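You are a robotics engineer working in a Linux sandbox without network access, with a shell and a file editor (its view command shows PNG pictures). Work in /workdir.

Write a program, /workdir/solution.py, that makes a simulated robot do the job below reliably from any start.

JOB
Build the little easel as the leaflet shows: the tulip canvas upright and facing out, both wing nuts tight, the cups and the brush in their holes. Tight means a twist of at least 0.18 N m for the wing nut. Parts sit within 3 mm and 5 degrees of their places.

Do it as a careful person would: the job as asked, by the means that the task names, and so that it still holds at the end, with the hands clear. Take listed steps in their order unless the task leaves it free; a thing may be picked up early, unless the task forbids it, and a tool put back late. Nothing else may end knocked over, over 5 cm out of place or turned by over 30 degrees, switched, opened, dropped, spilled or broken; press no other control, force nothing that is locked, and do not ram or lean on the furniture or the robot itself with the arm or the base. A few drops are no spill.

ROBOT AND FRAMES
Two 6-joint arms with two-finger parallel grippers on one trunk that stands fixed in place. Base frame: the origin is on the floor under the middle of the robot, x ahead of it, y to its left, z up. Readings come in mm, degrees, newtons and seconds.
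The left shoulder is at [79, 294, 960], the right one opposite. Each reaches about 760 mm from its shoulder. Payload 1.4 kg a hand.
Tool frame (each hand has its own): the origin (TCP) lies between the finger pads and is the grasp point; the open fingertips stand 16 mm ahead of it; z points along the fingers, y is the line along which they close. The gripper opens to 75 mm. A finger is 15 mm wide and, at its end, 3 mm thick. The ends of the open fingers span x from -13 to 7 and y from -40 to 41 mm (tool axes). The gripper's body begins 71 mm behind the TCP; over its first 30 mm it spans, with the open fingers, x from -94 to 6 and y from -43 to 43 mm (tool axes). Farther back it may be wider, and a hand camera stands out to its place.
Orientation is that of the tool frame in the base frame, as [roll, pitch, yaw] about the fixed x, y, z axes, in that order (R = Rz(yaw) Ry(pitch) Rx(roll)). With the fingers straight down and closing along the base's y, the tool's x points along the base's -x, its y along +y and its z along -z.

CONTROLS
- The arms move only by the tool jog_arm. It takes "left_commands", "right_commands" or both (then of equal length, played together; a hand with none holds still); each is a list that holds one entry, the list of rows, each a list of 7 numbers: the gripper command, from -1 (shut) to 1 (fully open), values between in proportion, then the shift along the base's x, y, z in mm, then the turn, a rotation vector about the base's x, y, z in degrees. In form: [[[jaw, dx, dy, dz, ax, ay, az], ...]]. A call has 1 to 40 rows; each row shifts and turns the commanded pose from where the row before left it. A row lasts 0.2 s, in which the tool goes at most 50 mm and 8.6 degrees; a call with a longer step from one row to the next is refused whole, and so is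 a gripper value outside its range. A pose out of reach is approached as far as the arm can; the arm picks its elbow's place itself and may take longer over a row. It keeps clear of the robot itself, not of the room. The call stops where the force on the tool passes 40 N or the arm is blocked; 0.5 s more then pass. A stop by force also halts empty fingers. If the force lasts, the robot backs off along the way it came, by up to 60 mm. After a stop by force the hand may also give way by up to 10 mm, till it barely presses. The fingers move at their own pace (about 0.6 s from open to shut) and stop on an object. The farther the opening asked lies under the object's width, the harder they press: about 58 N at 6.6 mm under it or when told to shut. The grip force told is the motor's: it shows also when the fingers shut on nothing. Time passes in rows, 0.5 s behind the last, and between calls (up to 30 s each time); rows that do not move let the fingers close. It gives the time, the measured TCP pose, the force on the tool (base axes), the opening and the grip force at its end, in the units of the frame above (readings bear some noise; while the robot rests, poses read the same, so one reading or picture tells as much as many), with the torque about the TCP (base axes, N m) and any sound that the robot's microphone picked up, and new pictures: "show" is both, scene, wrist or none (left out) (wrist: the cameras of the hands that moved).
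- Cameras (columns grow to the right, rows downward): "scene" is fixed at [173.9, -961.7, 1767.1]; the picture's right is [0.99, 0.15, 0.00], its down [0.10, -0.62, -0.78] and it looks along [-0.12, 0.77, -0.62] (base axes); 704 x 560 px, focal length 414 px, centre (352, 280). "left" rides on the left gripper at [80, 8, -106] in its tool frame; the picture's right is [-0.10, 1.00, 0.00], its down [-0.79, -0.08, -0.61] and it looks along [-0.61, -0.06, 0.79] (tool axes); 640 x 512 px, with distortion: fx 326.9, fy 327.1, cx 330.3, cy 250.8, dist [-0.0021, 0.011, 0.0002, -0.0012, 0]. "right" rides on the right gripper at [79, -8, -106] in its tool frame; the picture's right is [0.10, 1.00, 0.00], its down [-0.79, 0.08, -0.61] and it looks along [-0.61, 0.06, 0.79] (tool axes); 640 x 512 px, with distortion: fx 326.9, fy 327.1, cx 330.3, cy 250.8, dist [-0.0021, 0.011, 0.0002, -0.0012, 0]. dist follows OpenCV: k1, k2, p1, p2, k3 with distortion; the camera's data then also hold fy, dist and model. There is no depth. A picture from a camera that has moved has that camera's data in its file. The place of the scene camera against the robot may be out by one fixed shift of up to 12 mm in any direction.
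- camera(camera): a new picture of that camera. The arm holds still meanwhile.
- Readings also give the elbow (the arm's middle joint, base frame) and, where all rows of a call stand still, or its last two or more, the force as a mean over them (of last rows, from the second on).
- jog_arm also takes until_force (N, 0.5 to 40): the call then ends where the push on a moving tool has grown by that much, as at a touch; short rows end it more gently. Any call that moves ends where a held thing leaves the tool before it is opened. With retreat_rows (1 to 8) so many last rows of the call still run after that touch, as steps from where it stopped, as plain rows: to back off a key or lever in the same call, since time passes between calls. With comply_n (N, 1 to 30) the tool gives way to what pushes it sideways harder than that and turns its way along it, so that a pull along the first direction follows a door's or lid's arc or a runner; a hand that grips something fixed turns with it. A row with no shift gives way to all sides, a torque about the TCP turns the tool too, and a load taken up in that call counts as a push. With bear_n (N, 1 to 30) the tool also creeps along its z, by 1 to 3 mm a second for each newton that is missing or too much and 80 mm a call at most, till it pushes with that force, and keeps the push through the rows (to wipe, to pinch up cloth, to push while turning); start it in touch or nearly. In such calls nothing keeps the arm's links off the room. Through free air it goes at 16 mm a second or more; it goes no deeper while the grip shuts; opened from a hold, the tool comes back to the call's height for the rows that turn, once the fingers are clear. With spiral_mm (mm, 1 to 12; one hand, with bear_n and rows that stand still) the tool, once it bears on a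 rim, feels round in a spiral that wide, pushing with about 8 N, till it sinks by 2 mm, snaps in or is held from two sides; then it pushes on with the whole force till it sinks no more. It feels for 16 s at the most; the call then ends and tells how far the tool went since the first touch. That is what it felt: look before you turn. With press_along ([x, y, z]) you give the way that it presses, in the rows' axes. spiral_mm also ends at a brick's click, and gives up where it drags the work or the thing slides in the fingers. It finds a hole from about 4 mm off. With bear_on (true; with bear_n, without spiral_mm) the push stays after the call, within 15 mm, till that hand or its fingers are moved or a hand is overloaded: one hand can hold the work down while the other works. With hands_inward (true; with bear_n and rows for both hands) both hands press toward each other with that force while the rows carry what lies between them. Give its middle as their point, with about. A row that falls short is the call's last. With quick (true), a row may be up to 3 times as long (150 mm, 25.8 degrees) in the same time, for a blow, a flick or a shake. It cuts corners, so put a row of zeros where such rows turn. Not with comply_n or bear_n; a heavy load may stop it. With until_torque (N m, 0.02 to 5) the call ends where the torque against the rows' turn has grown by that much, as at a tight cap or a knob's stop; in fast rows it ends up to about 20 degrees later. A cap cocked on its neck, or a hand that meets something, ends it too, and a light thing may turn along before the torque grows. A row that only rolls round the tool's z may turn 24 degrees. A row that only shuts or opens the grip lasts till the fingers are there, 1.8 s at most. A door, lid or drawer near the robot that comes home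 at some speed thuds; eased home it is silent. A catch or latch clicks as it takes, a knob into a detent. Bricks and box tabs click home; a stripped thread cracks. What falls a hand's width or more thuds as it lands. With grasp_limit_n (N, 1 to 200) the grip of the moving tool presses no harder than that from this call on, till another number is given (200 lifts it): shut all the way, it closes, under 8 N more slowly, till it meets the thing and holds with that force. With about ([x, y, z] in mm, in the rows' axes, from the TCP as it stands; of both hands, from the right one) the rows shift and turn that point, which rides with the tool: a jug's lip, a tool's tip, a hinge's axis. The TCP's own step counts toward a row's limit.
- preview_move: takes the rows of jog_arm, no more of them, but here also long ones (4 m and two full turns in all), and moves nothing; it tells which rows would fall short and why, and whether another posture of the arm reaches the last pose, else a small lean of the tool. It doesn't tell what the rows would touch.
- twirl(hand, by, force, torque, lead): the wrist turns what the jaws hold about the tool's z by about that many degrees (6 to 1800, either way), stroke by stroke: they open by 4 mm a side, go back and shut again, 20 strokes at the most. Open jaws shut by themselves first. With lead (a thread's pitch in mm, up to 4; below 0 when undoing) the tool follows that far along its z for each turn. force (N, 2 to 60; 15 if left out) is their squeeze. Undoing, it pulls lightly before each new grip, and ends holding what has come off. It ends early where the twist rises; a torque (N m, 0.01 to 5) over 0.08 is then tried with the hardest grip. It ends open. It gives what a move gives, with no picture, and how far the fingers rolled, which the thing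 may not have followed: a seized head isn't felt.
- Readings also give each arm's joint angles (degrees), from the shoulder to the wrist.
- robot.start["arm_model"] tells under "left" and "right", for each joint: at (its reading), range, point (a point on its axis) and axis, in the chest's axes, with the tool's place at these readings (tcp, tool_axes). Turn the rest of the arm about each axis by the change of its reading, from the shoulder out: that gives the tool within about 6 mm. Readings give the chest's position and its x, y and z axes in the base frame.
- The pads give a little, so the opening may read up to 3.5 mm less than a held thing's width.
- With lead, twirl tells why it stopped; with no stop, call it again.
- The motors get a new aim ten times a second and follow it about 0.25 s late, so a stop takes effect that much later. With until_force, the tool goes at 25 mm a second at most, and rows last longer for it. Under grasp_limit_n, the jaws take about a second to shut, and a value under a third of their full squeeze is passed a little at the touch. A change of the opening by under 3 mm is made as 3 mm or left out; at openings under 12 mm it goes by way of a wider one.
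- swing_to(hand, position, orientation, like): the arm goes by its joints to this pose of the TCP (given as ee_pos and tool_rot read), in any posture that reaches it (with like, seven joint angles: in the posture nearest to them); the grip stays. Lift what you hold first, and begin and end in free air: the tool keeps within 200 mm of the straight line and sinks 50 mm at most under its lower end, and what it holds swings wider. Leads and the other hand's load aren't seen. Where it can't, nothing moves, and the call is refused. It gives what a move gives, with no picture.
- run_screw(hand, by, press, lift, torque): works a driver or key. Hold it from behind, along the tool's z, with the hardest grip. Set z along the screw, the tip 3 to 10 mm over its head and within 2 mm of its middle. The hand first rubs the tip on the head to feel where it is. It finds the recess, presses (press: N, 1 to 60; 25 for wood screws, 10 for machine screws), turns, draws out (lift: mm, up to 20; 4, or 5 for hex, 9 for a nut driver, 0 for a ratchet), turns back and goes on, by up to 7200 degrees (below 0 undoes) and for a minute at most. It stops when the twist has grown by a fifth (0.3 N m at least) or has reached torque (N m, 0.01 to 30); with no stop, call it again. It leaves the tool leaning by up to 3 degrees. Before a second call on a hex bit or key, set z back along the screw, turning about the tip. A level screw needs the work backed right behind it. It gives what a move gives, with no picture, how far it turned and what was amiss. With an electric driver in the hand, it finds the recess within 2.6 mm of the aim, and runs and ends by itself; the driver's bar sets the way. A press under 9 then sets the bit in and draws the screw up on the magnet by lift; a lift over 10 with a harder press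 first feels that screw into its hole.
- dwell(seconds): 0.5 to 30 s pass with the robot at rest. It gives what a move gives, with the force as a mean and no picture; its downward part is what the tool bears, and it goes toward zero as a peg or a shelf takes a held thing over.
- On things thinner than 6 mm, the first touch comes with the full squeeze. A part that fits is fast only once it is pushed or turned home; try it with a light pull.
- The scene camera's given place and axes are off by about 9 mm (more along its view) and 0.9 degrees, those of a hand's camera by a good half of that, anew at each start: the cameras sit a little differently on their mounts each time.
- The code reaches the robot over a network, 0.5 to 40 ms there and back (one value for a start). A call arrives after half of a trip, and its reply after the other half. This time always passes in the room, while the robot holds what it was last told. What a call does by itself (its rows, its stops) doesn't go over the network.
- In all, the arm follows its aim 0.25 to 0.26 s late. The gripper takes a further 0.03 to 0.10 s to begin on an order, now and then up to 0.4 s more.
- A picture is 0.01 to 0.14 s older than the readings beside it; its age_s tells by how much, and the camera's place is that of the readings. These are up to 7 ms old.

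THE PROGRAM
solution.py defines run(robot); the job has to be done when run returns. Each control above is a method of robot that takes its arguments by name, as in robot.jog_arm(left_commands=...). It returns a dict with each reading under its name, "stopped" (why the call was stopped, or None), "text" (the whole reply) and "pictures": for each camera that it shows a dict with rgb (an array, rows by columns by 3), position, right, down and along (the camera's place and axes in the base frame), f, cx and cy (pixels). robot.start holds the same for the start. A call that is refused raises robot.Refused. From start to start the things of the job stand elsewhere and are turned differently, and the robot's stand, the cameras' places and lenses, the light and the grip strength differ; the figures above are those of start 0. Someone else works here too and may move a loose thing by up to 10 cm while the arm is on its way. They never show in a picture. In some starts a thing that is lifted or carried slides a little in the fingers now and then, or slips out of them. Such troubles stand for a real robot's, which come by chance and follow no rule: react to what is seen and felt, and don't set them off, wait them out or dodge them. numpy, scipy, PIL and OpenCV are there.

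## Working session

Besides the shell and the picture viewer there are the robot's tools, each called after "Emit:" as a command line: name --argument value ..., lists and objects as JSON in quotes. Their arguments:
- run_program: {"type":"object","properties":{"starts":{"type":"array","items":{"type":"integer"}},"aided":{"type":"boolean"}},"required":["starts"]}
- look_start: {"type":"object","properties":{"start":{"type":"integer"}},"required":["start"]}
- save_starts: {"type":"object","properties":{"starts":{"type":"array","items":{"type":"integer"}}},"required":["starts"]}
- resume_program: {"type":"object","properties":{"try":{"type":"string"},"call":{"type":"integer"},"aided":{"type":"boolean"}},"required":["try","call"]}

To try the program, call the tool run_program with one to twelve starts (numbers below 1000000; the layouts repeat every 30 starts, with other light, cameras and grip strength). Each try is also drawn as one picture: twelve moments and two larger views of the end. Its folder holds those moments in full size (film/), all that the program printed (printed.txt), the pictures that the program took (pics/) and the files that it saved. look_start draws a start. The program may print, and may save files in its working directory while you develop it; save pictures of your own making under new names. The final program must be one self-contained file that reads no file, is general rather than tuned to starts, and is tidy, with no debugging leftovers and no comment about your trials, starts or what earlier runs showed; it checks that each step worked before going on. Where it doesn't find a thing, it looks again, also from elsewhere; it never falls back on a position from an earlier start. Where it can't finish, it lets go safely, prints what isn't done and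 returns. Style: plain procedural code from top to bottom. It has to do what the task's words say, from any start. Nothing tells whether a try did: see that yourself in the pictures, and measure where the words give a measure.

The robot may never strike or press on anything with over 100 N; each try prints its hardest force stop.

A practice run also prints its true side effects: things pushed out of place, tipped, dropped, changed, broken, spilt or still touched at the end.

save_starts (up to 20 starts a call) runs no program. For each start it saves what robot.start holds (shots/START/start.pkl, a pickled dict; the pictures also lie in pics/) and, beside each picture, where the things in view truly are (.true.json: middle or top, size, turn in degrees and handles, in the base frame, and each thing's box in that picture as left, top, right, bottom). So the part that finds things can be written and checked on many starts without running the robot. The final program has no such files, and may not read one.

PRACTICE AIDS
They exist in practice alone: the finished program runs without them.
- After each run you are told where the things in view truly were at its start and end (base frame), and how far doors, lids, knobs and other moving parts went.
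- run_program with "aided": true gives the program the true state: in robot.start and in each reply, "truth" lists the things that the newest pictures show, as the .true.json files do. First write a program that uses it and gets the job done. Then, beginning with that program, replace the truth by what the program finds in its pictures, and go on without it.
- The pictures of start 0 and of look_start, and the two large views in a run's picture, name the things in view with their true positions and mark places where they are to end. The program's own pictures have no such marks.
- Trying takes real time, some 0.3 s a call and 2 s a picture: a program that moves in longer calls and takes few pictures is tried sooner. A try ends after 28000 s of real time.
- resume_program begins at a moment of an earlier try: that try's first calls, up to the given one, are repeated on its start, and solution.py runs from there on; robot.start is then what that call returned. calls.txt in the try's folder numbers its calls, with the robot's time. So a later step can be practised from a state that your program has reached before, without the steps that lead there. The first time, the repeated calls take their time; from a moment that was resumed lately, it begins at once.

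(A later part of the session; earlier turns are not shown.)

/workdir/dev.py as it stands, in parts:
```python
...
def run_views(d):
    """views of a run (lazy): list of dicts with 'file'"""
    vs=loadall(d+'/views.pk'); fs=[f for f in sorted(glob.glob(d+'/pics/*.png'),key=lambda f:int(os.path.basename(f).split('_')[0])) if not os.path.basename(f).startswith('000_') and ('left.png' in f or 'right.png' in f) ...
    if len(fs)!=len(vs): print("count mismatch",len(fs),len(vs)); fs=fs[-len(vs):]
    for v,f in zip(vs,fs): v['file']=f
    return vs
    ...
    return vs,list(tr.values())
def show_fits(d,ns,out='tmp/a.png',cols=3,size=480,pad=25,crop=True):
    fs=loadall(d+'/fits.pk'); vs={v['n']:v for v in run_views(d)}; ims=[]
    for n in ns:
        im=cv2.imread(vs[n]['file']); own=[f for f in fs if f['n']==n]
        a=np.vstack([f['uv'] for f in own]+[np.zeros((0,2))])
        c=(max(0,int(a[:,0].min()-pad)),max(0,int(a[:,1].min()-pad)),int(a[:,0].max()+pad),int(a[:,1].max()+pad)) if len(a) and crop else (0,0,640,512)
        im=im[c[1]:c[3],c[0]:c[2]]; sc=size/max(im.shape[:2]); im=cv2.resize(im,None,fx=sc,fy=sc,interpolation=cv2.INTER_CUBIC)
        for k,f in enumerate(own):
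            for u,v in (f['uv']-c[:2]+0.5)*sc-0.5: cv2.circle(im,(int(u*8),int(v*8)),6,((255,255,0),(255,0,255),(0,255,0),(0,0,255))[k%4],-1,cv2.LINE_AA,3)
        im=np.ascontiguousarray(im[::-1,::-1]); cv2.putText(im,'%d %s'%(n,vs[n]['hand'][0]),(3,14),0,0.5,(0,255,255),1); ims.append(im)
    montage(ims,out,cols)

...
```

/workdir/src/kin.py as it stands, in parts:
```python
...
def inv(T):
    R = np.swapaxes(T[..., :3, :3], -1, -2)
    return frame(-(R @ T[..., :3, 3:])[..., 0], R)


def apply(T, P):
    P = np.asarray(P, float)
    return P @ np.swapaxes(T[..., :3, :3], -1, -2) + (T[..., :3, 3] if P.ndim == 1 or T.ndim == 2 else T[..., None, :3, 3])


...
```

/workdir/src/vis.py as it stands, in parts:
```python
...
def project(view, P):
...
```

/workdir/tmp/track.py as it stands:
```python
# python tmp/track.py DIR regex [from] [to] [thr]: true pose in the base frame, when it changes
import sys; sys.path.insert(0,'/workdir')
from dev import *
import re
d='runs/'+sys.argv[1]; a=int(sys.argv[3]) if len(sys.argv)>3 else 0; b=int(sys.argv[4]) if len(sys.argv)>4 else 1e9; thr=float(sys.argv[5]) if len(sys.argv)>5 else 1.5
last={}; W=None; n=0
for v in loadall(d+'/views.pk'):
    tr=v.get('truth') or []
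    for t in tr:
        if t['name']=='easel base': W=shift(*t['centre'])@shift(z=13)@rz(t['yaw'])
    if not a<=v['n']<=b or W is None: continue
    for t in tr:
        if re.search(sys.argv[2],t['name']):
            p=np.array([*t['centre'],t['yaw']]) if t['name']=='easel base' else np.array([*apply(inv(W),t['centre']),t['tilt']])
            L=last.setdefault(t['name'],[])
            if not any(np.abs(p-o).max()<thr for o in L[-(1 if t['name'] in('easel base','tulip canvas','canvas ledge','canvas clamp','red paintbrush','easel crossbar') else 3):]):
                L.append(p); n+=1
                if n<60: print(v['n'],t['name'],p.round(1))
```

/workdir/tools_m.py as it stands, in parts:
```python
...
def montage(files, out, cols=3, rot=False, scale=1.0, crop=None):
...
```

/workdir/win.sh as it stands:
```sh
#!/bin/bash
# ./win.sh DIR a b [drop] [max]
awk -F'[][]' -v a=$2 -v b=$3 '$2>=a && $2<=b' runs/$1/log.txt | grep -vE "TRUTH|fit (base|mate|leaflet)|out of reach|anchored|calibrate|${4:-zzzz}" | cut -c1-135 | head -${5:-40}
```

Emit:
run_program --starts '[120,124,129,133,138,141,142,144,145,147]' --aided true

```text
start 120: the program ran to its end; ended at 4429 s after 1591 calls; force stops 0; side effects: none; picture: runs/045_start120/film.png
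truly, at the start (base frame, mm): easel base middle [482.0, 7.0, 753.0], turned -89.0 degrees; canvas ledge middle [475.0, -245.0, 753.0], turned -88.0 degrees; tulip canvas middle [575.0, 260.0, 790.0], turned -90.0 degrees; canvas clamp middle [490.0, 239.0, 746.0], turned 73.0 degrees; easel crossbar middle [344.0, -123.0, 746.0], turned -68.0 degrees; easel upright middle [405.0, 288.0, 748.0], turned 90.0 degrees; ledge peg middle [503.0, 370.0, 747.0], turned 92.0 degrees; washer middle [565.0, -235.0, 757.0], turned -90.0 degrees; dipper cup middle [622.0, 44.0, 761.0], turned -170.0 degrees; easel upright middle [333.0, 310.0, 748.0], turned 87.0 degrees; ledge peg middle [616.0, -47.0, 747.0], turned 160.0 degrees; washer middle [565.0, -280.0, 757.0], turned -90.0 degrees; dipper cup middle [301.0, -260.0, 761.0], turned 176.0 degrees; wing nut middle [303.0, 11.0, 748.0], turned 142.0 degrees
truly, at the end (base frame, mm): easel base middle [428.0, 3.0, 753.0], turned -82.0 degrees; canvas ledge middle [452.0, 6.0, 807.0], turned -82.0 degrees; tulip canvas middle [444.0, 4.0, 853.0], turned -82.0 degrees; canvas clamp middle [447.0, 5.0, 904.0], turned -82.0 degrees; red paintbrush middle [565.0, -180.0, 809.0], turned -90.0 degrees; easel upright middle [455.0, 62.0, 848.0], turned 96.0 degrees; dipper cup middle [614.0, 72.0, 757.0], turned -179.0 degrees; easel upright middle [470.0, -47.0, 848.0], turned 95.0 degrees; ledge peg middle [446.0, 61.0, 788.0], turned -85.0 degrees
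Stopped because the cup 2 was not found - still to be fitted: cup, brush
calls 1591 cpu 705

start 124: the program ran to its end; ended at 2039 s after 1072 calls; force stops 0; side effects: none; picture: runs/045_start124/film.png
truly, at the start (base frame, mm): easel base middle [488.0, 27.0, 753.0], turned -89.0 degrees; canvas ledge middle [477.0, -227.0, 753.0], turned -84.0 degrees; tulip canvas middle [575.0, 260.0, 790.0], turned -90.0 degrees; canvas clamp middle [501.0, 309.0, 746.0], turned -70.0 degrees; easel crossbar middle [337.0, -176.0, 746.0], turned 16.0 degrees; red paintbrush middle [565.0, -180.0, 809.0], turned -90.0 degrees; easel upright middle [402.0, 289.0, 748.0], turned 94.0 degrees; ledge peg middle [305.0, -79.0, 747.0], turned 93.0 degrees; washer middle [565.0, -235.0, 757.0], turned -90.0 degrees; dipper cup middle [632.0, -301.0, 761.0], turned -129.0 degrees; easel upright middle [299.0, 178.0, 748.0], turned 102.0 degrees; ledge peg middle [638.0, 48.0, 747.0], turned -147.0 degrees; washer middle [567.0, -278.0, 757.0], turned -85.0 degrees; dipper cup middle [337.0, -303.0, 761.0], turned 111.0 degrees; wing nut middle [641.0, -127.0, 748.0], turned 127.0 degrees; wing nut middle [314.0, 10.0, 748.0], turned -101.0 degrees
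truly, at the end (base frame, mm): easel base middle [433.0, 23.0, 753.0], turned -89.0 degrees; canvas ledge middle [457.0, 24.0, 807.0], turned -89.0 degrees; tulip canvas middle [448.0, 24.0, 853.0], turned 91.0 degrees; canvas clamp middle [453.0, 24.0, 904.0], turned -89.0 degrees; easel crossbar middle [468.0, 24.0, 932.0], turned 91.0 degrees; red paintbrush middle [387.0, -80.0, 811.0], turned -72.0 degrees; easel upright middle [469.0, -31.0, 848.0], turned 88.0 degrees; ledge peg middle [459.0, -31.0, 788.0], turned -91.0 degrees; washer middle [469.0, -31.0, 939.0], turned -18.0 degrees; dipper cup middle [383.0, 68.0, 767.0], turned -128.0 degrees; easel upright middle [467.0, 79.0, 849.0], turned 89.0 degrees; ledge peg middle [458.0, 79.0, 788.0], turned -91.0 degrees; dipper cup middle [384.0, -22.0, 767.0], turned 52.0 degrees; wing nut middle [468.0, -31.0, 948.0], turned 161.0 degrees; wing nut middle [467.0, 79.0, 948.0], turned -22.0 degrees
The easel is built.
calls 1072 cpu 165

start 129: the program ran to its end; ended at 1998 s after 1013 calls; force stops 0; side effects: none; picture: runs/045_start129/film.png
truly, at the start (base frame, mm): easel base middle [504.0, -12.0, 753.0], turned -90.0 degrees; canvas ledge middle [500.0, -322.0, 753.0], turned 89.0 degrees; tulip canvas middle [575.0, 260.0, 790.0], turned -90.0 degrees; canvas clamp middle [489.0, 226.0, 746.0], turned -83.0 degrees; easel crossbar middle [672.0, -325.0, 746.0], turned -40.0 degrees; red paintbrush middle [565.0, -180.0, 809.0], turned -90.0 degrees; easel upright middle [408.0, 249.0, 748.0], turned 87.0 degrees; ledge peg middle [382.0, -2.0, 747.0], turned 156.0 degrees; washer middle [573.0, -236.0, 757.0], turned -92.0 degrees; dipper cup middle [359.0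, -327.0, 761.0], turned 1.0 degrees; easel upright middle [282.0, 252.0, 748.0], turned 87.0 degrees; ledge peg middle [337.0, 90.0, 747.0], turned 174.0 degrees; washer middle [565.0, -281.0, 757.0], turned -95.0 degrees; dipper cup middle [287.0, -105.0, 761.0], turned -135.0 degrees; wing nut middle [314.0, -161.0, 748.0], turned 109.0 degrees; wing nut middle [625.0, 11.0, 748.0], turned -120.0 degrees
truly, at the end (base frame, mm): easel base middle [419.0, -19.0, 753.0], turned -99.0 degrees; canvas ledge middle [443.0, -23.0, 808.0], turned -99.0 degrees; tulip canvas middle [435.0, -23.0, 853.0], turned -99.0 degrees; canvas clamp middle [439.0, -22.0, 904.0], turned -99.0 degrees; easel crossbar middle [454.0, -25.0, 932.0], turned 82.0 degrees; red paintbrush middle [357.0, -113.0, 811.0], turned -81.0 degrees; easel upright middle [462.0, 30.0, 849.0], turned 80.0 degrees; ledge peg middle [437.0, -77.0, 788.0], turned -98.0 degrees; dipper cup middle [363.0, -55.0, 767.0], turned 67.0 degrees; easel upright middle [446.0, -78.0, 849.0], turned 81.0 degrees; ledge peg middle [453.0, 31.0, 788.0], turned -100.0 degrees; washer middle [463.0, 30.0, 939.0], turned -3.0 degrees; dipper cup middle [378.0, 33.0, 767.0], turned -15.0 degrees; wing nut middle [462.0, 29.0, 948.0], turned 134.0 degrees
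The easel is built.
calls 1013 cpu 183

start 133: the program ran to its end; ended at 1478 s after 656 calls; force stops 0; side effects: none; picture: runs/045_start133/film.png
truly, at the start (base frame, mm): easel base middle [466.0, 40.0, 753.0], turned -90.0 degrees; canvas ledge middle [427.0, -325.0, 753.0], turned 127.0 degrees; tulip canvas middle [575.0, 260.0, 790.0], turned -90.0 degrees; canvas clamp middle [492.0, 360.0, 746.0], turned 101.0 degrees; easel crossbar middle [349.0, -130.0, 746.0], turned 12.0 degrees; red paintbrush middle [565.0, -180.0, 809.0], turned -90.0 degrees; easel upright middle [399.0, 320.0, 748.0], turned 91.0 degrees; ledge peg middle [338.0, 88.0, 747.0], turned -90.0 degrees; washer middle [555.0, -237.0, 757.0], turned -92.0 degrees; dipper cup middle [638.0, -128.0, 761.0], turned -177.0 degrees; easel upright middle [311.0, 236.0, 748.0], turned 92.0 degrees; ledge peg middle [630.0, -1.0, 747.0], turned -17.0 degrees; washer middle [565.0, -280.0, 757.0], turned -90.0 degrees; dipper cup middle [278.0, -281.0, 761.0], turned -32.0 degrees; wing nut middle [630.0, 77.0, 748.0], turned 89.0 degrees; wing nut middle [345.0, 0.0, 748.0], turned 53.0 degrees
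truly, at the end (base frame, mm): easel base middle [430.0, -74.0, 753.0], turned -98.0 degrees; canvas ledge middle [454.0, -77.0, 808.0], turned -98.0 degrees; tulip canvas middle [444.0, -75.0, 853.0], turned -98.0 degrees; canvas clamp middle [450.0, -75.0, 904.0], turned -98.0 degrees; easel crossbar middle [464.0, -77.0, 932.0], turned 82.0 degrees; red paintbrush middle [565.0, -180.0, 809.0], turned -90.0 degrees; easel upright middle [472.0, -23.0, 849.0], turned 83.0 degrees; dipper cup middle [638.0, -128.0, 761.0], turned -177.0 degrees; washer middle [696.0, 229.0, 741.0], turned 179.0 degrees; dipper cup middle [278.0, -281.0, 761.0], turned -32.0 degrees; wing nut middle [405.0, -442.0, 748.0], turned 33.0 degrees
Stopped because the washer 2 is out of reach - still to be fitted: washer, nut, nut, cup, cup, brush
calls 656 cpu 331

start 138: the program ran to its end; ended at 2287 s after 1189 calls; force stops 0; side effects: none; picture: runs/045_start138/film.png
truly, at the start (base frame, mm): easel base middle [566.0, -47.0, 753.0], turned 88.0 degrees; canvas ledge middle [503.0, -327.0, 753.0], turned -62.0 degrees; tulip canvas middle [625.0, 210.0, 790.0], turned -90.0 degrees; canvas clamp middle [545.0, 193.0, 746.0], turned -85.0 degrees; easel crossbar middle [408.0, -32.0, 746.0], turned 120.0 degrees; red paintbrush middle [615.0, -230.0, 809.0], turned -90.0 degrees; easel upright middle [463.0, 242.0, 748.0], turned 93.0 degrees; ledge peg middle [317.0, 15.0, 747.0], turned -7.0 degrees; washer middle [615.0, -285.0, 757.0], turned -90.0 degrees; dipper cup middle [387.0, -177.0, 761.0], turned -58.0 degrees; easel upright middle [337.0, 228.0, 748.0], turned 98.0 degrees; ledge peg middle [464.0, 114.0, 747.0], turned -92.0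 degrees; washer middle [615.0, -330.0, 757.0], turned -90.0 degrees; dipper cup middle [388.0, -404.0, 761.0], turned -11.0 degrees; wing nut middle [406.0, -259.0, 748.0], turned 119.0 degrees; wing nut middle [340.0, 95.0, 748.0], turned -150.0 degrees
truly, at the end (base frame, mm): easel base middle [419.0, -65.0, 753.0], turned -93.0 degrees; canvas ledge middle [443.0, -66.0, 807.0], turned -93.0 degrees; tulip canvas middle [435.0, -63.0, 853.0], turned 87.0 degrees; canvas clamp middle [439.0, -66.0, 904.0], turned -93.0 degrees; easel crossbar middle [454.0, -67.0, 932.0], turned 88.0 degrees; red paintbrush middle [365.0, -165.0, 811.0], turned -18.0 degrees; easel upright middle [451.0, -122.0, 849.0], turned 85.0 degrees; ledge peg middle [441.0, -121.0, 788.0], turned -96.0 degrees; washer middle [451.0, -122.0, 939.0], turned -29.0 degrees; dipper cup middle [372.0, -18.0, 767.0], turned -47.0 degrees; easel upright middle [456.0, -12.0, 848.0], turned 86.0 degrees; ledge peg middle [447.0, -11.0, 788.0], turned -95.0 degrees; dipper cup middle [367.0, -107.0, 767.0], turned 60.0 degrees; wing nut middle [451.0, -121.0, 948.0], turned 172.0 degrees
The easel is built.
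calls 1189 cpu 174

start 141: the program ran to its end; ended at 2007 s after 1016 calls; force stops 0; side effects: none; picture: runs/045_start141/film.png
truly, at the start (base frame, mm): easel base middle [440.0, -35.0, 753.0], turned 84.0 degrees; canvas ledge middle [428.0, -295.0, 753.0], turned -92.0 degrees; tulip canvas middle [525.0, 210.0, 790.0], turned -90.0 degrees; canvas clamp middle [450.0, 248.0, 746.0], turned -101.0 degrees; easel crossbar middle [287.0, -425.0, 746.0], turned -138.0 degrees; red paintbrush middle [515.0, -230.0, 809.0], turned -90.0 degrees; easel upright middle [348.0, 248.0, 748.0], turned 95.0 degrees; ledge peg middle [303.0, 106.0, 747.0], turned 153.0 degrees; washer middle [515.0, -285.0, 757.0], turned -90.0 degrees; dipper cup middle [345.0, -240.0, 761.0], turned -60.0 degrees; easel upright middle [230.0, 233.0, 748.0], turned 92.0 degrees; ledge peg middle [290.0, -174.0, 747.0], turned 51.0 degrees; washer middle [515.0, -330.0, 757.0], turned -90.0 degrees; dipper cup middle [573.0, -227.0, 761.0], turned -75.0 degrees; wing nut middle [239.0, -120.0, 748.0], turned -133.0 degrees; wing nut middle [311.0, 7.0, 748.0], turned 47.0 degrees
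truly, at the end (base frame, mm): easel base middle [419.0, -5.0, 753.0], turned -91.0 degrees; canvas ledge middle [444.0, -5.0, 807.0], turned -91.0 degrees; tulip canvas middle [435.0, -5.0, 853.0], turned -91.0 degrees; canvas clamp middle [439.0, -6.0, 904.0], turned -91.0 degrees; easel crossbar middle [454.0, -6.0, 932.0], turned -90.0 degrees; red paintbrush middle [366.0, -106.0, 811.0], turned -91.0 degrees; easel upright middle [453.0, -61.0, 848.0], turned 86.0 degrees; ledge peg middle [446.0, 49.0, 788.0], turned -93.0 degrees; dipper cup middle [371.0, 42.0, 767.0], turned -46.0 degrees; easel upright middle [455.0, 49.0, 849.0], turned 88.0 degrees; ledge peg middle [444.0, -60.0, 788.0], turned -93.0 degrees; dipper cup middle [369.0, -49.0, 767.0], turned 134.0 degrees
The easel is built.
calls 1016 cpu 187

start 142: the program ran to its end; ended at 2356 s after 1217 calls; force stops 0; side effects: none; picture: runs/045_start142/film.png
truly, at the start (base frame, mm): easel base middle [605.0, -15.0, 753.0], turned 89.0 degrees; canvas ledge middle [577.0, -470.0, 753.0], turned 0.0 degrees; tulip canvas middle [625.0, 210.0, 790.0], turned -90.0 degrees; canvas clamp middle [549.0, 300.0, 746.0], turned 85.0 degrees; easel crossbar middle [380.0, -223.0, 746.0], turned 155.0 degrees; easel upright middle [449.0, 219.0, 748.0], turned 91.0 degrees; ledge peg middle [459.0, 49.0, 747.0], turned 22.0 degrees; washer middle [615.0, -284.0, 757.0], turned -94.0 degrees; dipper cup middle [473.0, -18.0, 761.0], turned 109.0 degrees; easel upright middle [350.0, 254.0, 748.0], turned 97.0 degrees; ledge peg middle [475.0, -136.0, 747.0], turned 1.0 degrees; washer middle [615.0, -330.0, 757.0], turned -90.0 degrees; dipper cup middle [371.0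, -374.0, 761.0], turned 153.0 degrees; wing nut middle [516.0, -282.0, 748.0], turned 17.0 degrees; wing nut middle [346.0, -39.0, 748.0], turned -101.0 degrees
truly, at the end (base frame, mm): easel base middle [401.0, -25.0, 753.0], turned -111.0 degrees; canvas ledge middle [424.0, -34.0, 808.0], turned -111.0 degrees; tulip canvas middle [417.0, -30.0, 853.0], turned -111.0 degrees; canvas clamp middle [420.0, -32.0, 904.0], turned -111.0 degrees; easel crossbar middle [434.0, -38.0, 932.0], turned -111.0 degrees; red paintbrush middle [319.0, -103.0, 811.0], turned 22.0 degrees; easel upright middle [414.0, -89.0, 849.0], turned 67.0 degrees; ledge peg middle [445.0, 17.0, 788.0], turned -113.0 degrees; dipper cup middle [372.0, 34.0, 767.0], turned 162.0 degrees; easel upright middle [454.0, 14.0, 848.0], turned 68.0 degrees; ledge peg middle [405.0, -85.0, 788.0], turned -112.0 degrees; washer middle [454.0, 14.0, 939.0], turned -26.0 degrees; dipper cup middle [339.0, -48.0, 767.0], turned -151.0 degrees; wing nut middle [454.0, 14.0, 948.0], turned -160.0 degrees
The easel is built.
calls 1217 cpu 181

start 144: the program ran to its end; ended at 805 s after 348 calls; force stops 0; side effects: none; picture: runs/045_start144/film.png
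truly, at the start (base frame, mm): easel base middle [431.0, -74.0, 753.0], turned 179.0 degrees; canvas ledge middle [439.0, -522.0, 753.0], turned 75.0 degrees; tulip canvas middle [525.0, 110.0, 790.0], turned -90.0 degrees; canvas clamp middle [450.0, 120.0, 746.0], turned -95.0 degrees; easel crossbar middle [304.0, -448.0, 746.0], turned -72.0 degrees; red paintbrush middle [515.0, -330.0, 809.0], turned -90.0 degrees; easel upright middle [358.0, 162.0, 748.0], turned 82.0 degrees; washer middle [515.0, -385.0, 757.0], turned -90.0 degrees; dipper cup middle [466.0, -224.0, 761.0], turned -36.0 degrees; easel upright middle [249.0, 170.0, 748.0], turned 84.0 degrees; ledge peg middle [221.0, -76.0, 747.0], turned -162.0 degrees; washer middle [515.0, -430.0, 757.0], turned -90.0 degrees; dipper cup middle [261.0, -145.0, 761.0], turned -8.0 degrees; wing nut middle [334.0, -214.0, 748.0], turned -128.0 degrees; wing nut middle [268.0, -54.0, 748.0], turned 70.0 degrees
truly, at the end (base frame, mm): easel base middle [433.0, -67.0, 753.0], turned -82.0 degrees; canvas ledge middle [439.0, -522.0, 753.0], turned 75.0 degrees; tulip canvas middle [525.0, 110.0, 790.0], turned -90.0 degrees; canvas clamp middle [426.0, 356.0, 746.0], turned -52.0 degrees; easel crossbar middle [304.0, -448.0, 746.0], turned -72.0 degrees; red paintbrush middle [515.0, -330.0, 809.0], turned -90.0 degrees; easel upright middle [475.0, -117.0, 848.0], turned 99.0 degrees; washer middle [515.0, -385.0, 757.0], turned -90.0 degrees; dipper cup middle [372.0, -412.0, 761.0], turned -129.0 degrees; easel upright middle [460.0, -8.0, 848.0], turned 97.0 degrees; washer middle [515.0, -430.0, 757.0], turned -90.0 degrees; wing nut middle [431.0, -369.0, 748.0], turned 120.0 degrees
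Stopped because the peg 2 is not where it was - still to be fitted: peg, ledge, canvas, clamp, crossbar, washer, washer, nut, nut, cup, cup, brush
calls 348 cpu 137

start 145: the program ran to its end; ended at 1030 s after 482 calls; force stops 0; side effects: none; picture: runs/045_start145/film.png
truly, at the start (base frame, mm): easel base middle [497.0, -25.0, 753.0], turned -93.0 degrees; canvas ledge middle [460.0, -294.0, 753.0], turned -104.0 degrees; tulip canvas middle [575.0, 210.0, 790.0], turned -90.0 degrees; canvas clamp middle [487.0, 289.0, 746.0], turned -77.0 degrees; easel crossbar middle [615.0, -430.0, 746.0], turned -96.0 degrees; red paintbrush middle [565.0, -230.0, 809.0], turned -90.0 degrees; easel upright middle [397.0, 225.0, 748.0], turned 94.0 degrees; ledge peg middle [359.0, 0.0, 747.0], turned -122.0 degrees; washer middle [558.0, -285.0, 757.0], turned -94.0 degrees; dipper cup middle [314.0, -226.0, 761.0], turned 80.0 degrees; easel upright middle [320.0, 270.0, 748.0], turned 90.0 degrees; ledge peg middle [340.0, 112.0, 747.0], turned 172.0 degrees; washer middle [565.0, -330.0, 757.0], turned -90.0 degrees; dipper cup middle [400.0, -454.0, 761.0], turned -121.0 degrees; wing nut middle [625.0, -120.0, 748.0], turned 60.0 degrees; wing nut middle [272.0, -49.0, 748.0], turned 156.0 degrees
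truly, at the end (base frame, mm): easel base middle [393.0, -73.0, 753.0], turned -99.0 degrees; canvas ledge middle [401.0, -371.0, 753.0], turned -143.0 degrees; tulip canvas middle [575.0, 210.0, 790.0], turned -90.0 degrees; canvas clamp middle [487.0, 289.0, 746.0], turned -77.0 degrees; easel crossbar middle [615.0, -430.0, 746.0], turned -96.0 degrees; red paintbrush middle [565.0, -230.0, 809.0], turned -90.0 degrees; washer middle [558.0, -285.0, 757.0], turned -94.0 degrees; dipper cup middle [314.0, -226.0, 761.0], turned 80.0 degrees; easel upright middle [419.0, -133.0, 848.0], turned 81.0 degrees; washer middle [565.0, -330.0, 757.0], turned -90.0 degrees; dipper cup middle [400.0, -454.0, 761.0], turned -121.0 degrees; wing nut middle [494.0, -549.0, 748.0], turned 12.0 degrees
Stopped because there is no room to press the peg 1 home - still to be fitted: peg, ledge, canvas, clamp, crossbar, washer, washer, nut, nut, cup, cup, brush
calls 482 cpu 162

start 147: the program ran to its end; ended at 2542 s after 1298 calls; force stops 0; side effects: none; picture: runs/045_start147/film.png
truly, at the start (base frame, mm): easel base middle [427.0, 226.0, 753.0], turned 5.0 degrees; canvas ledge middle [374.0, -136.0, 753.0], turned -87.0 degrees; tulip canvas middle [475.0, 410.0, 790.0], turned -90.0 degrees; canvas clamp middle [401.0, 410.0, 746.0], turned 83.0 degrees; easel crossbar middle [531.0, -32.0, 746.0], turned -93.0 degrees; red paintbrush middle [465.0, -30.0, 809.0], turned -90.0 degrees; easel upright middle [305.0, 438.0, 748.0], turned 90.0 degrees; washer middle [475.0, -84.0, 757.0], turned -87.0 degrees; dipper cup middle [480.0, -210.0, 761.0], turned -27.0 degrees; easel upright middle [203.0, 477.0, 748.0], turned 85.0 degrees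; washer middle [465.0, -130.0, 757.0], turned -90.0 degrees; dipper cup middle [254.0, 190.0, 761.0], turned 28.0 degrees; wing nut middle [342.0, 87.0, 748.0], turned -79.0 degrees; wing nut middle [286.0, -238.0, 748.0], turned 64.0 degrees; leaflet middle [672.0, 89.0, 873.0], turned -90.0 degrees
truly, at the end (base frame, mm): easel base middle [400.0, 225.0, 753.0], turned -66.0 degrees; canvas ledge middle [423.0, 234.0, 807.0], turned -66.0 degrees; tulip canvas middle [414.0, 231.0, 853.0], turned -66.0 degrees; canvas clamp middle [418.0, 233.0, 904.0], turned -66.0 degrees; easel crossbar middle [433.0, 239.0, 932.0], turned -66.0 degrees; red paintbrush middle [398.0, 111.0, 811.0], turned -104.0 degrees; easel upright middle [454.0, 188.0, 848.0], turned 112.0 degrees; ledge peg middle [446.0, 185.0, 788.0], turned -67.0 degrees; washer middle [455.0, 189.0, 939.0], turned 95.0 degrees; dipper cup middle [373.0, 164.0, 767.0], turned 42.0 degrees; easel upright middle [410.0, 289.0, 848.0], turned 112.0 degrees; ledge peg middle [401.0, 286.0, 788.0], turned -69.0 degrees; dipper cup middle [336.0, 246.0, 767.0], turned -23.0 degrees; wing nut middle [410.0, 289.0, 948.0], turned 5.0 degrees; wing nut middle [454.0, 188.0, 948.0], turned 161.0 degrees
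The easel is built.
calls 1298 cpu 248
```

```bash
cd /workdir && for s in 120 124 129 133 138 141 142 144 145 147; do echo "== $s $(grep tulips runs/045_start$s/log.txt | sed 's/np.float32//g' | cut -c1-200)"; grep -E "TROUBLE" runs/045_start$s/log.txt | cut -c1-90 | head -14; done; ls runs/045_start124/film | head -20
```

```text
== 120 [44] tulips {-1: [0.0], 1: [0.0, (0.04468594), (0.049717683), (0.038884122), (0.040834084), (0.037210673)]}
[46] TROUBLE the base is not where it was 
[306] TROUBLE the ledge slipped out of the fingers 
[954] TROUBLE the cup 2 slipped out of the fingers 
[994] TROUBLE the cup 2 was not found 
[1036] TROUBLE the cup 2 was not found 
[1082] TROUBLE the cup 2 was not found 
[1128] TROUBLE the cup 2 was not found 
[1170] TROUBLE the cup 2 was not found 
[1237] TROUBLE the cup 2 is not where it was 
[1272] TROUBLE the cup 2 is not where it was 
[1313] TROUBLE the cup 2 was not found 
[1355] TROUBLE the cup 2 was not found 
[1382] TROUBLE the cup 2 is not where it was 
[1424] TROUBLE the cup 2 was not found 
== 124 [44] tulips {-1: [0.0], 1: [0.0, (0.066484615), (0.08035061), (0.058927346), (0.06120858), (0.07017562)]}
== 129 [44] tulips {-1: [0.0], 1: [0.0, (0.055011783), (0.058636423), (0.046282973), (0.056700837), (0.05115973)]}
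[195] TROUBLE the clamp slipped out of the fingers 
[880] TROUBLE the right hand was held up 
== 133 [44] tulips {-1: [0.0], 1: [0.0, (0.061033648), (0.06538965), (0.053880062), (0.058644604), (0.059332196)]}
[556] TROUBLE the washer 2 slipped out of the fingers 
[647] TROUBLE the fingers missed the washer 2 
[650] TROUBLE the washer 2 is out of reach 
[651] TROUBLE the washer 2 is out of reach 
[652] TROUBLE the washer 2 is out of reach 
[653] TROUBLE the washer 2 is out of reach 
[654] TROUBLE the washer 2 is out of reach 
[655] TROUBLE the washer 2 is out of reach 
[655] TROUBLE the washer 2 is out of reach 
[655] TROUBLE the washer 2 is out of reach 
[655] TROUBLE the washer 2 is out of reach 
== 138 [44] tulips {-1: [0.0], 1: [0.0, (0.06339127), (0.08557667), (0.051969085), (0.0594546)]}
== 141 [44] tulips {-1: [0.0], 1: [0.0, (0.050969344), (0.053058017), (0.049259987), (0.07146974), (0.07009336)]}
[55] TROUBLE the base slipped out of the fingers 
== 142 [43] tulips {-1: [0.0], 1: [0.0, (0.06530686), (0.075619176), (0.05559681), (0.06659527)]}
[801] TROUBLE the nut 2 is not where it was 
[1153] TROUBLE the brush did not go in 
[1159] TROUBLE the right hand was held up 
== 144 [44] tulips {-1: [0.0, (0.054723006), (0.052582134), (0.031074103), (0.049097482), (0.04684585), (0.06427199), (0.06418499), (0.06721626)], 1: [0.0]}
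[117] TROUBLE the base slipped out of the fingers 
[297] TROUBLE the peg 2 is not where it was 
[302] TROUBLE the peg 2 is not where it was 
[307] TROUBLE the peg 2 is not where it was 
[312] TROUBLE the peg 2 is not where it was 
[317] TROUBLE the peg 2 is not where it was 
[322] TROUBLE the peg 2 is not where it was 
[327] TROUBLE the peg 2 is not where it was 
[334] TROUBLE the peg 2 is not where it was 
[341] TROUBLE the peg 2 is not where it was 
[346] TROUBLE the peg 2 is not where it was 
== 145 [44] tulips {-1: [0.0], 1: [0.0, (0.059763875), (0.04520234), (0.054207172)]}
[64] TROUBLE the base is not where it was 
[343] TROUBLE the left hand was held up 
[358] TROUBLE the right hand was held up 
[368] TROUBLE the right hand was held up 
[380] TROUBLE the fingers missed the base 
[395] TROUBLE the fingers missed the base 
[411] TROUBLE the fingers missed the base 
[471] TROUBLE there is no room to press the peg 1 home 
[474] TROUBLE there is no room to press the peg 1 home 
[477] TROUBLE there is no room to press the peg 1 home 
[480] TROUBLE there is no room to press the peg 1 home 
== 147 [44] tulips {-1: [0.0], 1: [0.0, (0.057052907), (0.048233237), (0.01739775), (0.07874003)]}
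[69] TROUBLE the fingers missed the base 
[145] TROUBLE the upright 1 is not where it was 
[435] TROUBLE the left hand was held up 
[438] TROUBLE the clamp is not where it was 
[658] TROUBLE the washer 1 did not go in 
[697] TROUBLE the washer 1 slipped out of the fingers 
00_0s.png
01_39s.png
02_130s.png
03_194s.png
04_288s.png
05_485s.png
06_691s.png
07_1073s.png
08_1253s.png
09_1469s.png
10_1814s.png
11_2039s.png
```

View /workdir/runs/045_start124/film.png

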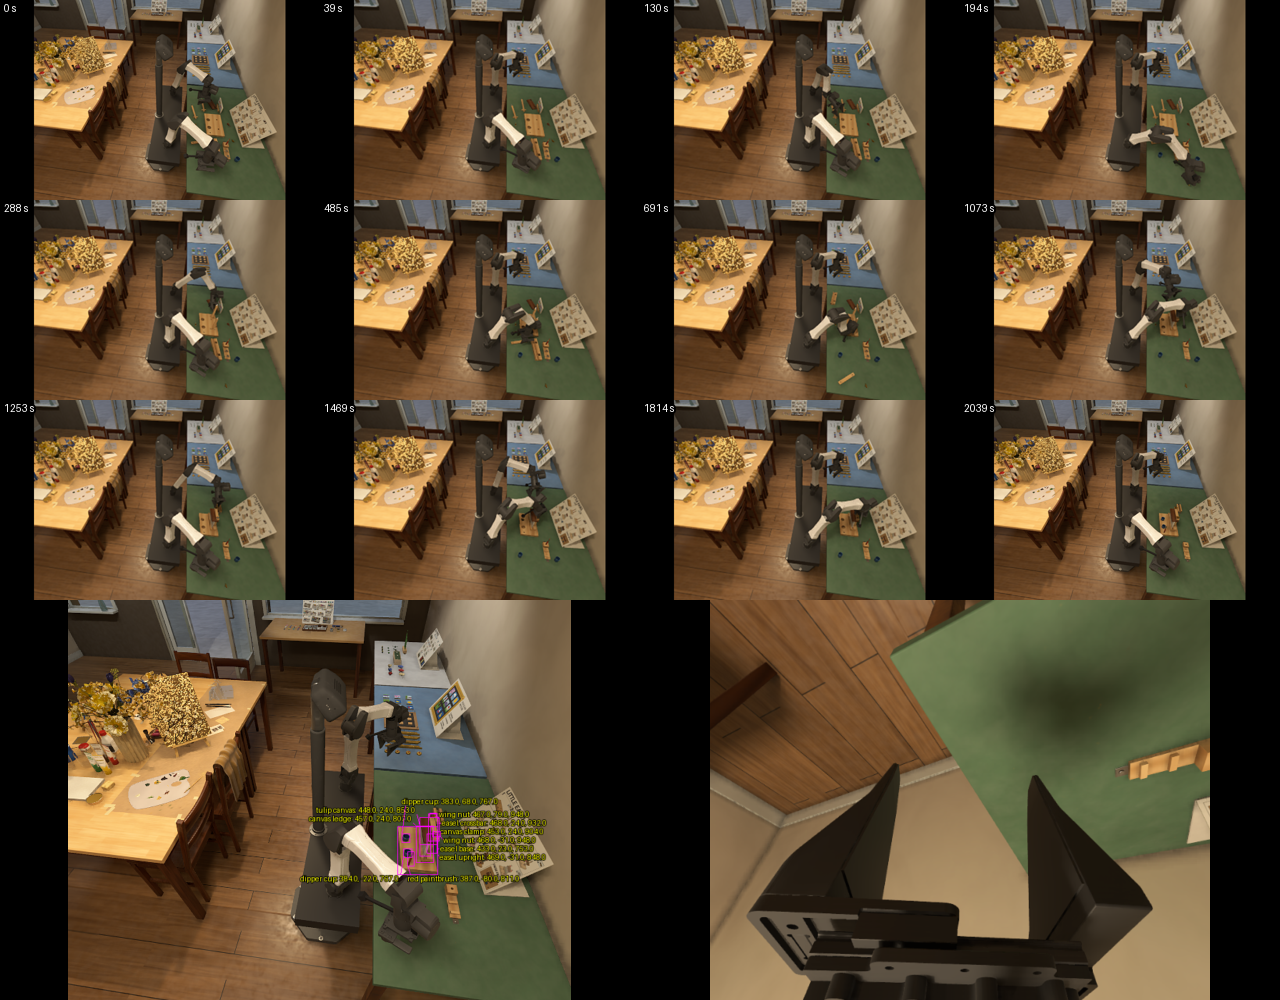

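```bash
cd /workdir && python - <<'E'
exec(open('dev.py').read())
ims=[]
for s in (124,138,129,141):
    vs=run_views('runs/045_start%d'%s)
    # views that look at the canvas front
    c=[]
    for v in vs[-40:]:
        t=[t for t in v['truth'] or [] if 'tulip' in t['name']]
        if t:
            P=apply(inv(v['pose']),np.array([t[0]['centre']],float)); uv=project(v,P)[0]
            if P[0,2]>50 and 60<uv[0]<580 and 40<uv[1]<330 and v['pose'][0,3]<t[0]['centre'][0]-80: c.append(v)
    v=c[-1] if c else vs[-1]
    im=cv2.imread(v['file'])[::-1,::-1]; im=cv2.resize(im,None,fx=.6,fy=.6); cv2.putText(im,'%d %d'%(s,v['n']),(3,14),0,.5,(0,255,255)); ims.append(im)
montage(ims,'tmp/a.png',4)
E
for s in 124 138; do grep -E "=== (MOVE|FIT) canvas|gripped canvas|TRUTH tulip" runs/045_start$s/log.txt | cut -c1-150; done
```

```text
[325] === MOVE canvas left 13.28 3 [306.54 275.51]
[336] gripped canvas 11.0 54.8 [ 0.46 -0.83 -0.81]
[348] === FIT canvas left 2.02
[355] gripped canvas 11.0 55.1 [ 0.88 -0.2   1.2 ]
[394]   TRUTH tulip canvas [ 0.24 14.   87.  ] yaw -180.0 tilt 0 [808.0, 898.0]
[386] === MOVE canvas left 18.52 10 [346.23 350.62]
[396] gripped canvas 11.2 56.8 [ 0.73  0.43 -2.22]
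[408] === MOVE canvas left 11.77 0.0 [367.21 426.5 ]
[418] gripped canvas 11.2 56.9 [-0.84 -0.05 -1.6 ]
[425] === FIT canvas left 2.97
[434] gripped canvas 10.9 57.1 [-0.73 -0.23 -1.95]
[458]   TRUTH tulip canvas [-3.89 16.82 88.  ] yaw -180.0 tilt 0 [809.0, 900.0]
```

View /workdir/tmp/a.png

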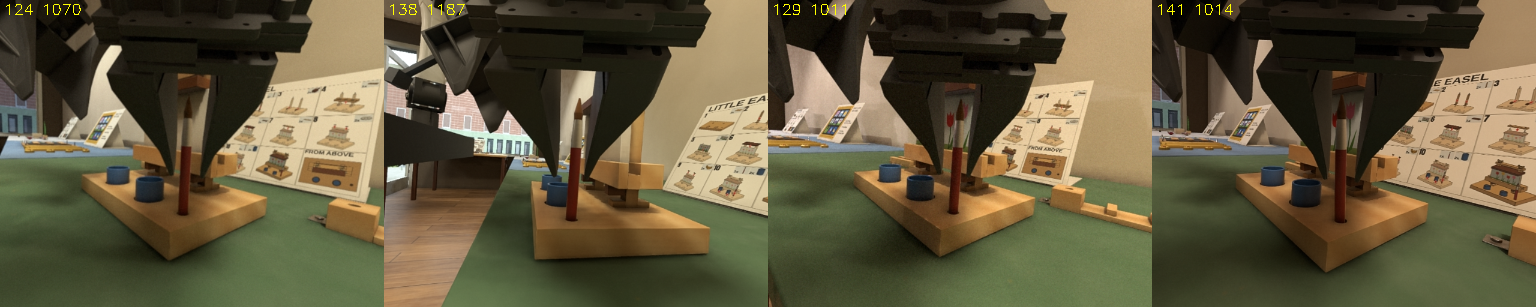

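```bash
cd /workdir && ./win.sh 045_start124 336 349 "settle" 20 | cut -c1-150; echo; ./win.sh 045_start133 535 560 "fit (base|mate)" 30 | cut -c1-170; python tmp/track.py 045_start133 washer 500 656 3 | cut -c1-150 | head -20
```

```text
[336] gripped canvas 11.0 54.8 [ 0.46 -0.83 -0.81]
[339] lifted [-1.06 -0.29 -5.58 -0.02  0.58  0.  ]
[348]   fit canvas n 192 sup 0.96 [-1.24 -0.73 -0.97  0.02  0.18 -0.32]
[348]   fit canvas n 192 sup 0.96 [-0.    0.   -0.97  0.02  0.18 -0.  ]
[348]   fit canvas n 192 sup 0.96 [-0.69 -1.21 -0.97  0.02  0.18 -0.15]
[348]   fit canvas n 192 sup 0.96 [-0.    0.   -0.97  0.02  0.18 -0.  ]
[348]   fit canvas n 192 sup 0.96 [-0.69 -1.21 -0.97  0.02  0.18 -0.15]
[348]   fit canvas n 192 sup 0.96 [-0.    0.   -0.97  0.02  0.18 -0.  ]
[348]   fit canvas n 192 sup 0.96 [ -0.7  -21.19  -1.     0.03   0.18  -0.15]
[348]   fit canvas n 192 sup 0.96 [ 0.01 -0.02 -0.97  0.02  0.18  0.  ]
[348]   fit canvas n 192 sup 0.96 [ -0.7  -21.19  -1.     0.03   0.18  -0.15]
[348]   fit canvas n 192 sup 0.96 [ 0.01 -0.02 -0.97  0.02  0.18  0.  ]
[348]   fit canvas n 192 sup 0.96 [-0.69 18.76 -0.95  0.01  0.18 -0.14]
[348]   fit canvas n 192 sup 0.96 [-0.01  0.03 -0.97  0.02  0.18 -0.  ]
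[348]   fit canvas n 192 sup 0.96 [-0.69 18.76 -0.95  0.01  0.18 -0.14]
[348]   fit canvas n 192 sup 0.96 [-0.01  0.03 -0.97  0.02  0.18 -0.  ]
[348]   fit canvas n 192 sup 0.39 [-0.41 -4.96 -0.45  0.05  0.16 -0.2 ]
[348]   fit canvas n 192 sup 0.39 [ 0.01 -0.06 -0.43  0.05  0.16  0.  ]
[348]   fit canvas n 192 sup 0.39 [-0.41 -4.96 -0.45  0.05  0.16 -0.2 ]
[348]   fit canvas n 192 sup 0.39 [ 0.01 -0.06 -0.43  0.05  0.16  0.  ]

[538]   settle [4.54 3.73 9.47] [1.27 1.39 4.45] [-0.13  0.29  0.84]
[541]   settle [-0.33  0.09  1.63] [-1.7  0.3 -0.1] [-1.71  0.1  -0.12]
[542] gripped washer 2 18.8 52.3 [-1.5  -0.51 -0.51]
[543] lifted [-0.41  0.42 -6.19 -0.13  0.56 -0.06]
[545] watch 34 [0.77 0.94] [ 364.21   49.83 1078.43]
[547]   fit held washer 2 n 61 sup 0.88 [ 0.43 -0.01  0.46  0.01  0.31 -0.01]
[547]   fit washer 2 n 48 sup 0.88 [-0.4  -0.3  -0.13 -0.   -0.15  0.01]
[547] line_up [-0.72 -1.4  -0.33 -0.04  0.16 -0.01 -0.15 -0.01 -0.61 -0.01  0.26 -0.  ] [0.48 0.54 0.38 0.51 0.69 0.48]
[547] leans [18.96 34.04 25.55  8.2 ] [3.55 3.31 3.29 3.55] [0, 1, 2, 3]
[549]   settle [2.73 0.68 2.32] [2.34 1.49 4.59]
[551]   fit held washer 2 n 61 sup 0.83 [ 0.46  0.    0.34 -0.    0.04  0.  ]
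[551]   fit washer 2 n 51 sup 0.86 [ 0.51 -0.37 -0.52  0.03 -0.06 -0.01]
[551] line_up [-0.4  -1.3  -0.88 -0.08  0.22 -0.15  0.04  0.   -0.61  0.01  0.    0.  ] [0.42 0.48 0.31 0.52 0.69 0.48]
[554]   settle [0.15 1.93 6.87] [0.53 1.23 4.96] [-0.1   0.65  2.22]
[555] !! right stopped in row 7 (right hand): the held thing left the tool; the commanded pose is now the measured one []
[556] TROUBLE the washer 2 slipped out of the fingers 
[560]   fit washer 2 n 0 sup 0.0 [-0.  0.  0.  0. -0.  0.]
[560]   fit washer 2 n 0 sup 0.0 [-0.  0.  0.  0.  0.  0.]
[560]   fit washer 2 n 0 sup 0.0 [-0.  0.  0.  0.  0.  0.]
[560]   fit washer 2 n 0 sup 0.0 [-0.  0.  0.  0.  0.  0.]
[560]   fit washer 2 n 0 sup 0.0 [-0.  0.  0.  0.  0.  0.]
[560]   fit washer 2 n 0 sup 0.0 [-0.  0.  0.  0.  0.  0.]
[560]   fit washer 2 n 0 sup 0.0 [-0.  0.  0.  0.  0.  0.]
[560]   fit washer 2 n 0 sup 0.0 [-0.  0.  0.  0.  0.  0.]
[560]   fit washer 2 n 0 sup 0.0 [-0.  0.  0.  0.  0.  0.]
[560]   fit washer 2 n 0 sup 0.0 [-0.  0.  0.  0.  0.  0.]
[560]   fit washer 2 n 0 sup 0.0 [-0.  0.  0.  0.  0.  0.]
[560]   fit washer 2 n 0 sup 0.0 [-0.  0.  0.  0.  0.  0.]
[560]   fit washer 2 n 0 sup 0.0 [-0.  0.  0.  0.  0.  0.]
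[560]   fit washer 2 n 0 sup 0.0 [-0.  0.  0.  0.  0.  0.]
502 washer [144.  146.5  -9.    0. ]
502 washer [185.2 162.4  -9.    0. ]
546 washer [-55.8  37.6 215.    1. ]
550 washer [-58.5  35.2 194.    1. ]
560 washer [-333.8  212.6  -25.   180. ]
568 washer [144.  146.5  -9.    0. ]
577 washer [-54.5  35.8 211.    1. ]
581 washer [-59.3  34.1 189.    0. ]
581 washer [-333.8  212.6  -25.   180. ]
589 washer [-60.3  33.9 186.    1. ]
629 washer [-59.5  35.1 178.    1. ]
635 washer [-57.3  34.4 173.    0. ]
635 washer [-333.8  212.6  -25.   180. ]
650 washer [-337.1  221.2  -25.   180. ]
```

```bash
cd /workdir && ./win.sh 045_start144 262 308 "fit (base|mate)|settle" 45 | cut -c1-150
```

```text
[265]   fit held peg 1 n 29 sup 0.69 [-0.56  0.05 -0.49  0.   -0.01  0.03]
[265]   fit peg 1 n 95 sup 0.78 [ 1.98 -0.76  0.13 -0.11 -0.04 -0.05]
[265] line_up [ 0.71 -2.89 -0.43 -0.12 -0.33 -0.2  -0.02 -0.25  0.77 -0.02 -0.   -0.05] [0.34 0.49 0.26 0.57 0.51 0.56]
[268] entered? 0 -3.52 [ 2.51 -0.99  0.44]
[272]   fit held peg 1 n 29 sup 0.55 [-0.52  0.07 -0.52  0.03 -0.09 -0.01]
[272]   fit peg 1 n 74 sup 0.82 [-1.1  -3.56  0.31  0.32  0.    0.26]
[272] line_up [ 2.52 -2.65 -0.74  0.07  0.01 -0.31 -0.06 -0.67  0.75  0.1  -0.03  0.02] [0.36 0.59 0.29 0.64 0.62 0.54]
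[272] twisted 2.5 7.61 [-12.06  -3.18   0.54]
[277]   fit placed peg 1 n 120 sup 0.86 [  0.57 -14.68   0.35   0.46   2.59  -0.1 ]
[277] placed peg 1 right 0.77 120 0.86 [  0.57 -14.68   0.35] 0.65
[277] pinch [3.29  inf]
[280]   fit placed peg 1 n 110 sup 0.81 [ -0.33 -12.06  -0.56   2.2    0.27  -1.3 ]
[280] placed peg 1 left 0.77 110 0.81 [ -0.33 -12.06  -0.56] 0.55
[283] pinched 41.1 54.4 [ 0.03  0.66  1.18  0.01 -0.29  0.22]
[288] pinched 38.2 53.8 [ 0.14  0.9  -1.04 -0.05  0.05  0.87]
[291] pinched 41.1 54.7 [ 1.25 -2.34  3.53 -0.3  -0.5  -0.02]
[294] easel moved [-0.75  2.82  0.27]
[294]   fit placed peg 1 n 80 sup 0.93 [ 0.44 -0.45  0.09  0.07  0.31 -1.71]
[294] placed peg 1 left 0.56 80 0.93 [ 0.44 -0.45  0.09] 0.63
[294] === MOVE peg 2 left 13.66 0.0 [364.14 208.08]
[297]   fit peg 2 n 0 sup 0.0 [-0.  0.  0.  0.  0.  0.]
[297] TROUBLE the peg 2 is not where it was 
[300]   fit peg 2 n 158 sup 0.83 [ 0.06 -1.07 -0.96  0.02 -0.   -1.04]
[300]   fit peg 2 n 158 sup 0.83 [ 0.   -0.01 -0.97  0.02 -0.   -0.04]
[300]   fit peg 2 n 158 sup 0.83 [ 0.47 -0.82 -0.95  0.03  0.    2.52]
[300]   fit peg 2 n 158 sup 0.83 [ 0.01  0.   -0.97  0.02 -0.    0.06]
[300]   fit peg 2 n 163 sup 0.4 [-1.65  5.47 -0.8   0.05  0.03  0.19]
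[300]   fit peg 2 n 163 sup 0.41 [ 0.02  0.06 -0.68  0.05  0.02 -0.09]
[300]   fit peg 2 n 160 sup 0.61 [ 0.46  0.25 -0.67  0.02  0.01  2.94]
[300]   fit peg 2 n 160 sup 0.61 [-0.   -0.07 -0.67  0.02  0.    0.35]
[300]   fit peg 2 n 159 sup 0.25 [-4.68  7.02 -0.24  0.    0.01  2.46]
[300]   fit peg 2 n 159 sup 0.25 [-0.06  0.01 -0.09  0.    0.01  0.22]
[300]   fit peg 2 n 68 sup 0.0 [-0.05  0.08 -0.    0.    0.   -0.01]
[300]   fit peg 2 n 69 sup 0.0 [-0.06  0.1  -0.01  0.    0.   -0.01]
[300]   fit peg 2 n 0 sup 0.0 [-3.78  0.64 -1.2   0.24  0.67 -0.41]
[300]   fit peg 2 n 0 sup 0.0 [-0.04  1.39 -0.94  0.34  0.04  0.04]
[300]   fit peg 2 n 148 sup 0.38 [-1.67 -8.64  0.2  -0.01 -0.    5.06]
[300]   fit peg 2 n 146 sup 0.38 [ 0.07 -0.11  0.03 -0.01 -0.01  0.4 ]
[300]   fit peg 2 n 139 sup 0.33 [ 5.81  7.83 -0.12 -0.03  0.    4.19]
[300]   fit peg 2 n 139 sup 0.33 [ 0.01  0.04 -0.07 -0.02  0.    0.89]
[300] locate peg 2 [0.83 1.49] [0.83 0.6 ] [0.61 1.11] [0.41 1.49]
[300] === MOVE peg 2 left 13.62 0.0 [364.14 208.08]
[302]   fit peg 2 n 0 sup 0.0 [-0.  0.  0.  0.  0.  0.]
[302] TROUBLE the peg 2 is not where it was 
[305]   fit peg 2 n 153 sup 0.9 [ 1.    1.1  -1.12  0.07 -0.01  0.17]
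```

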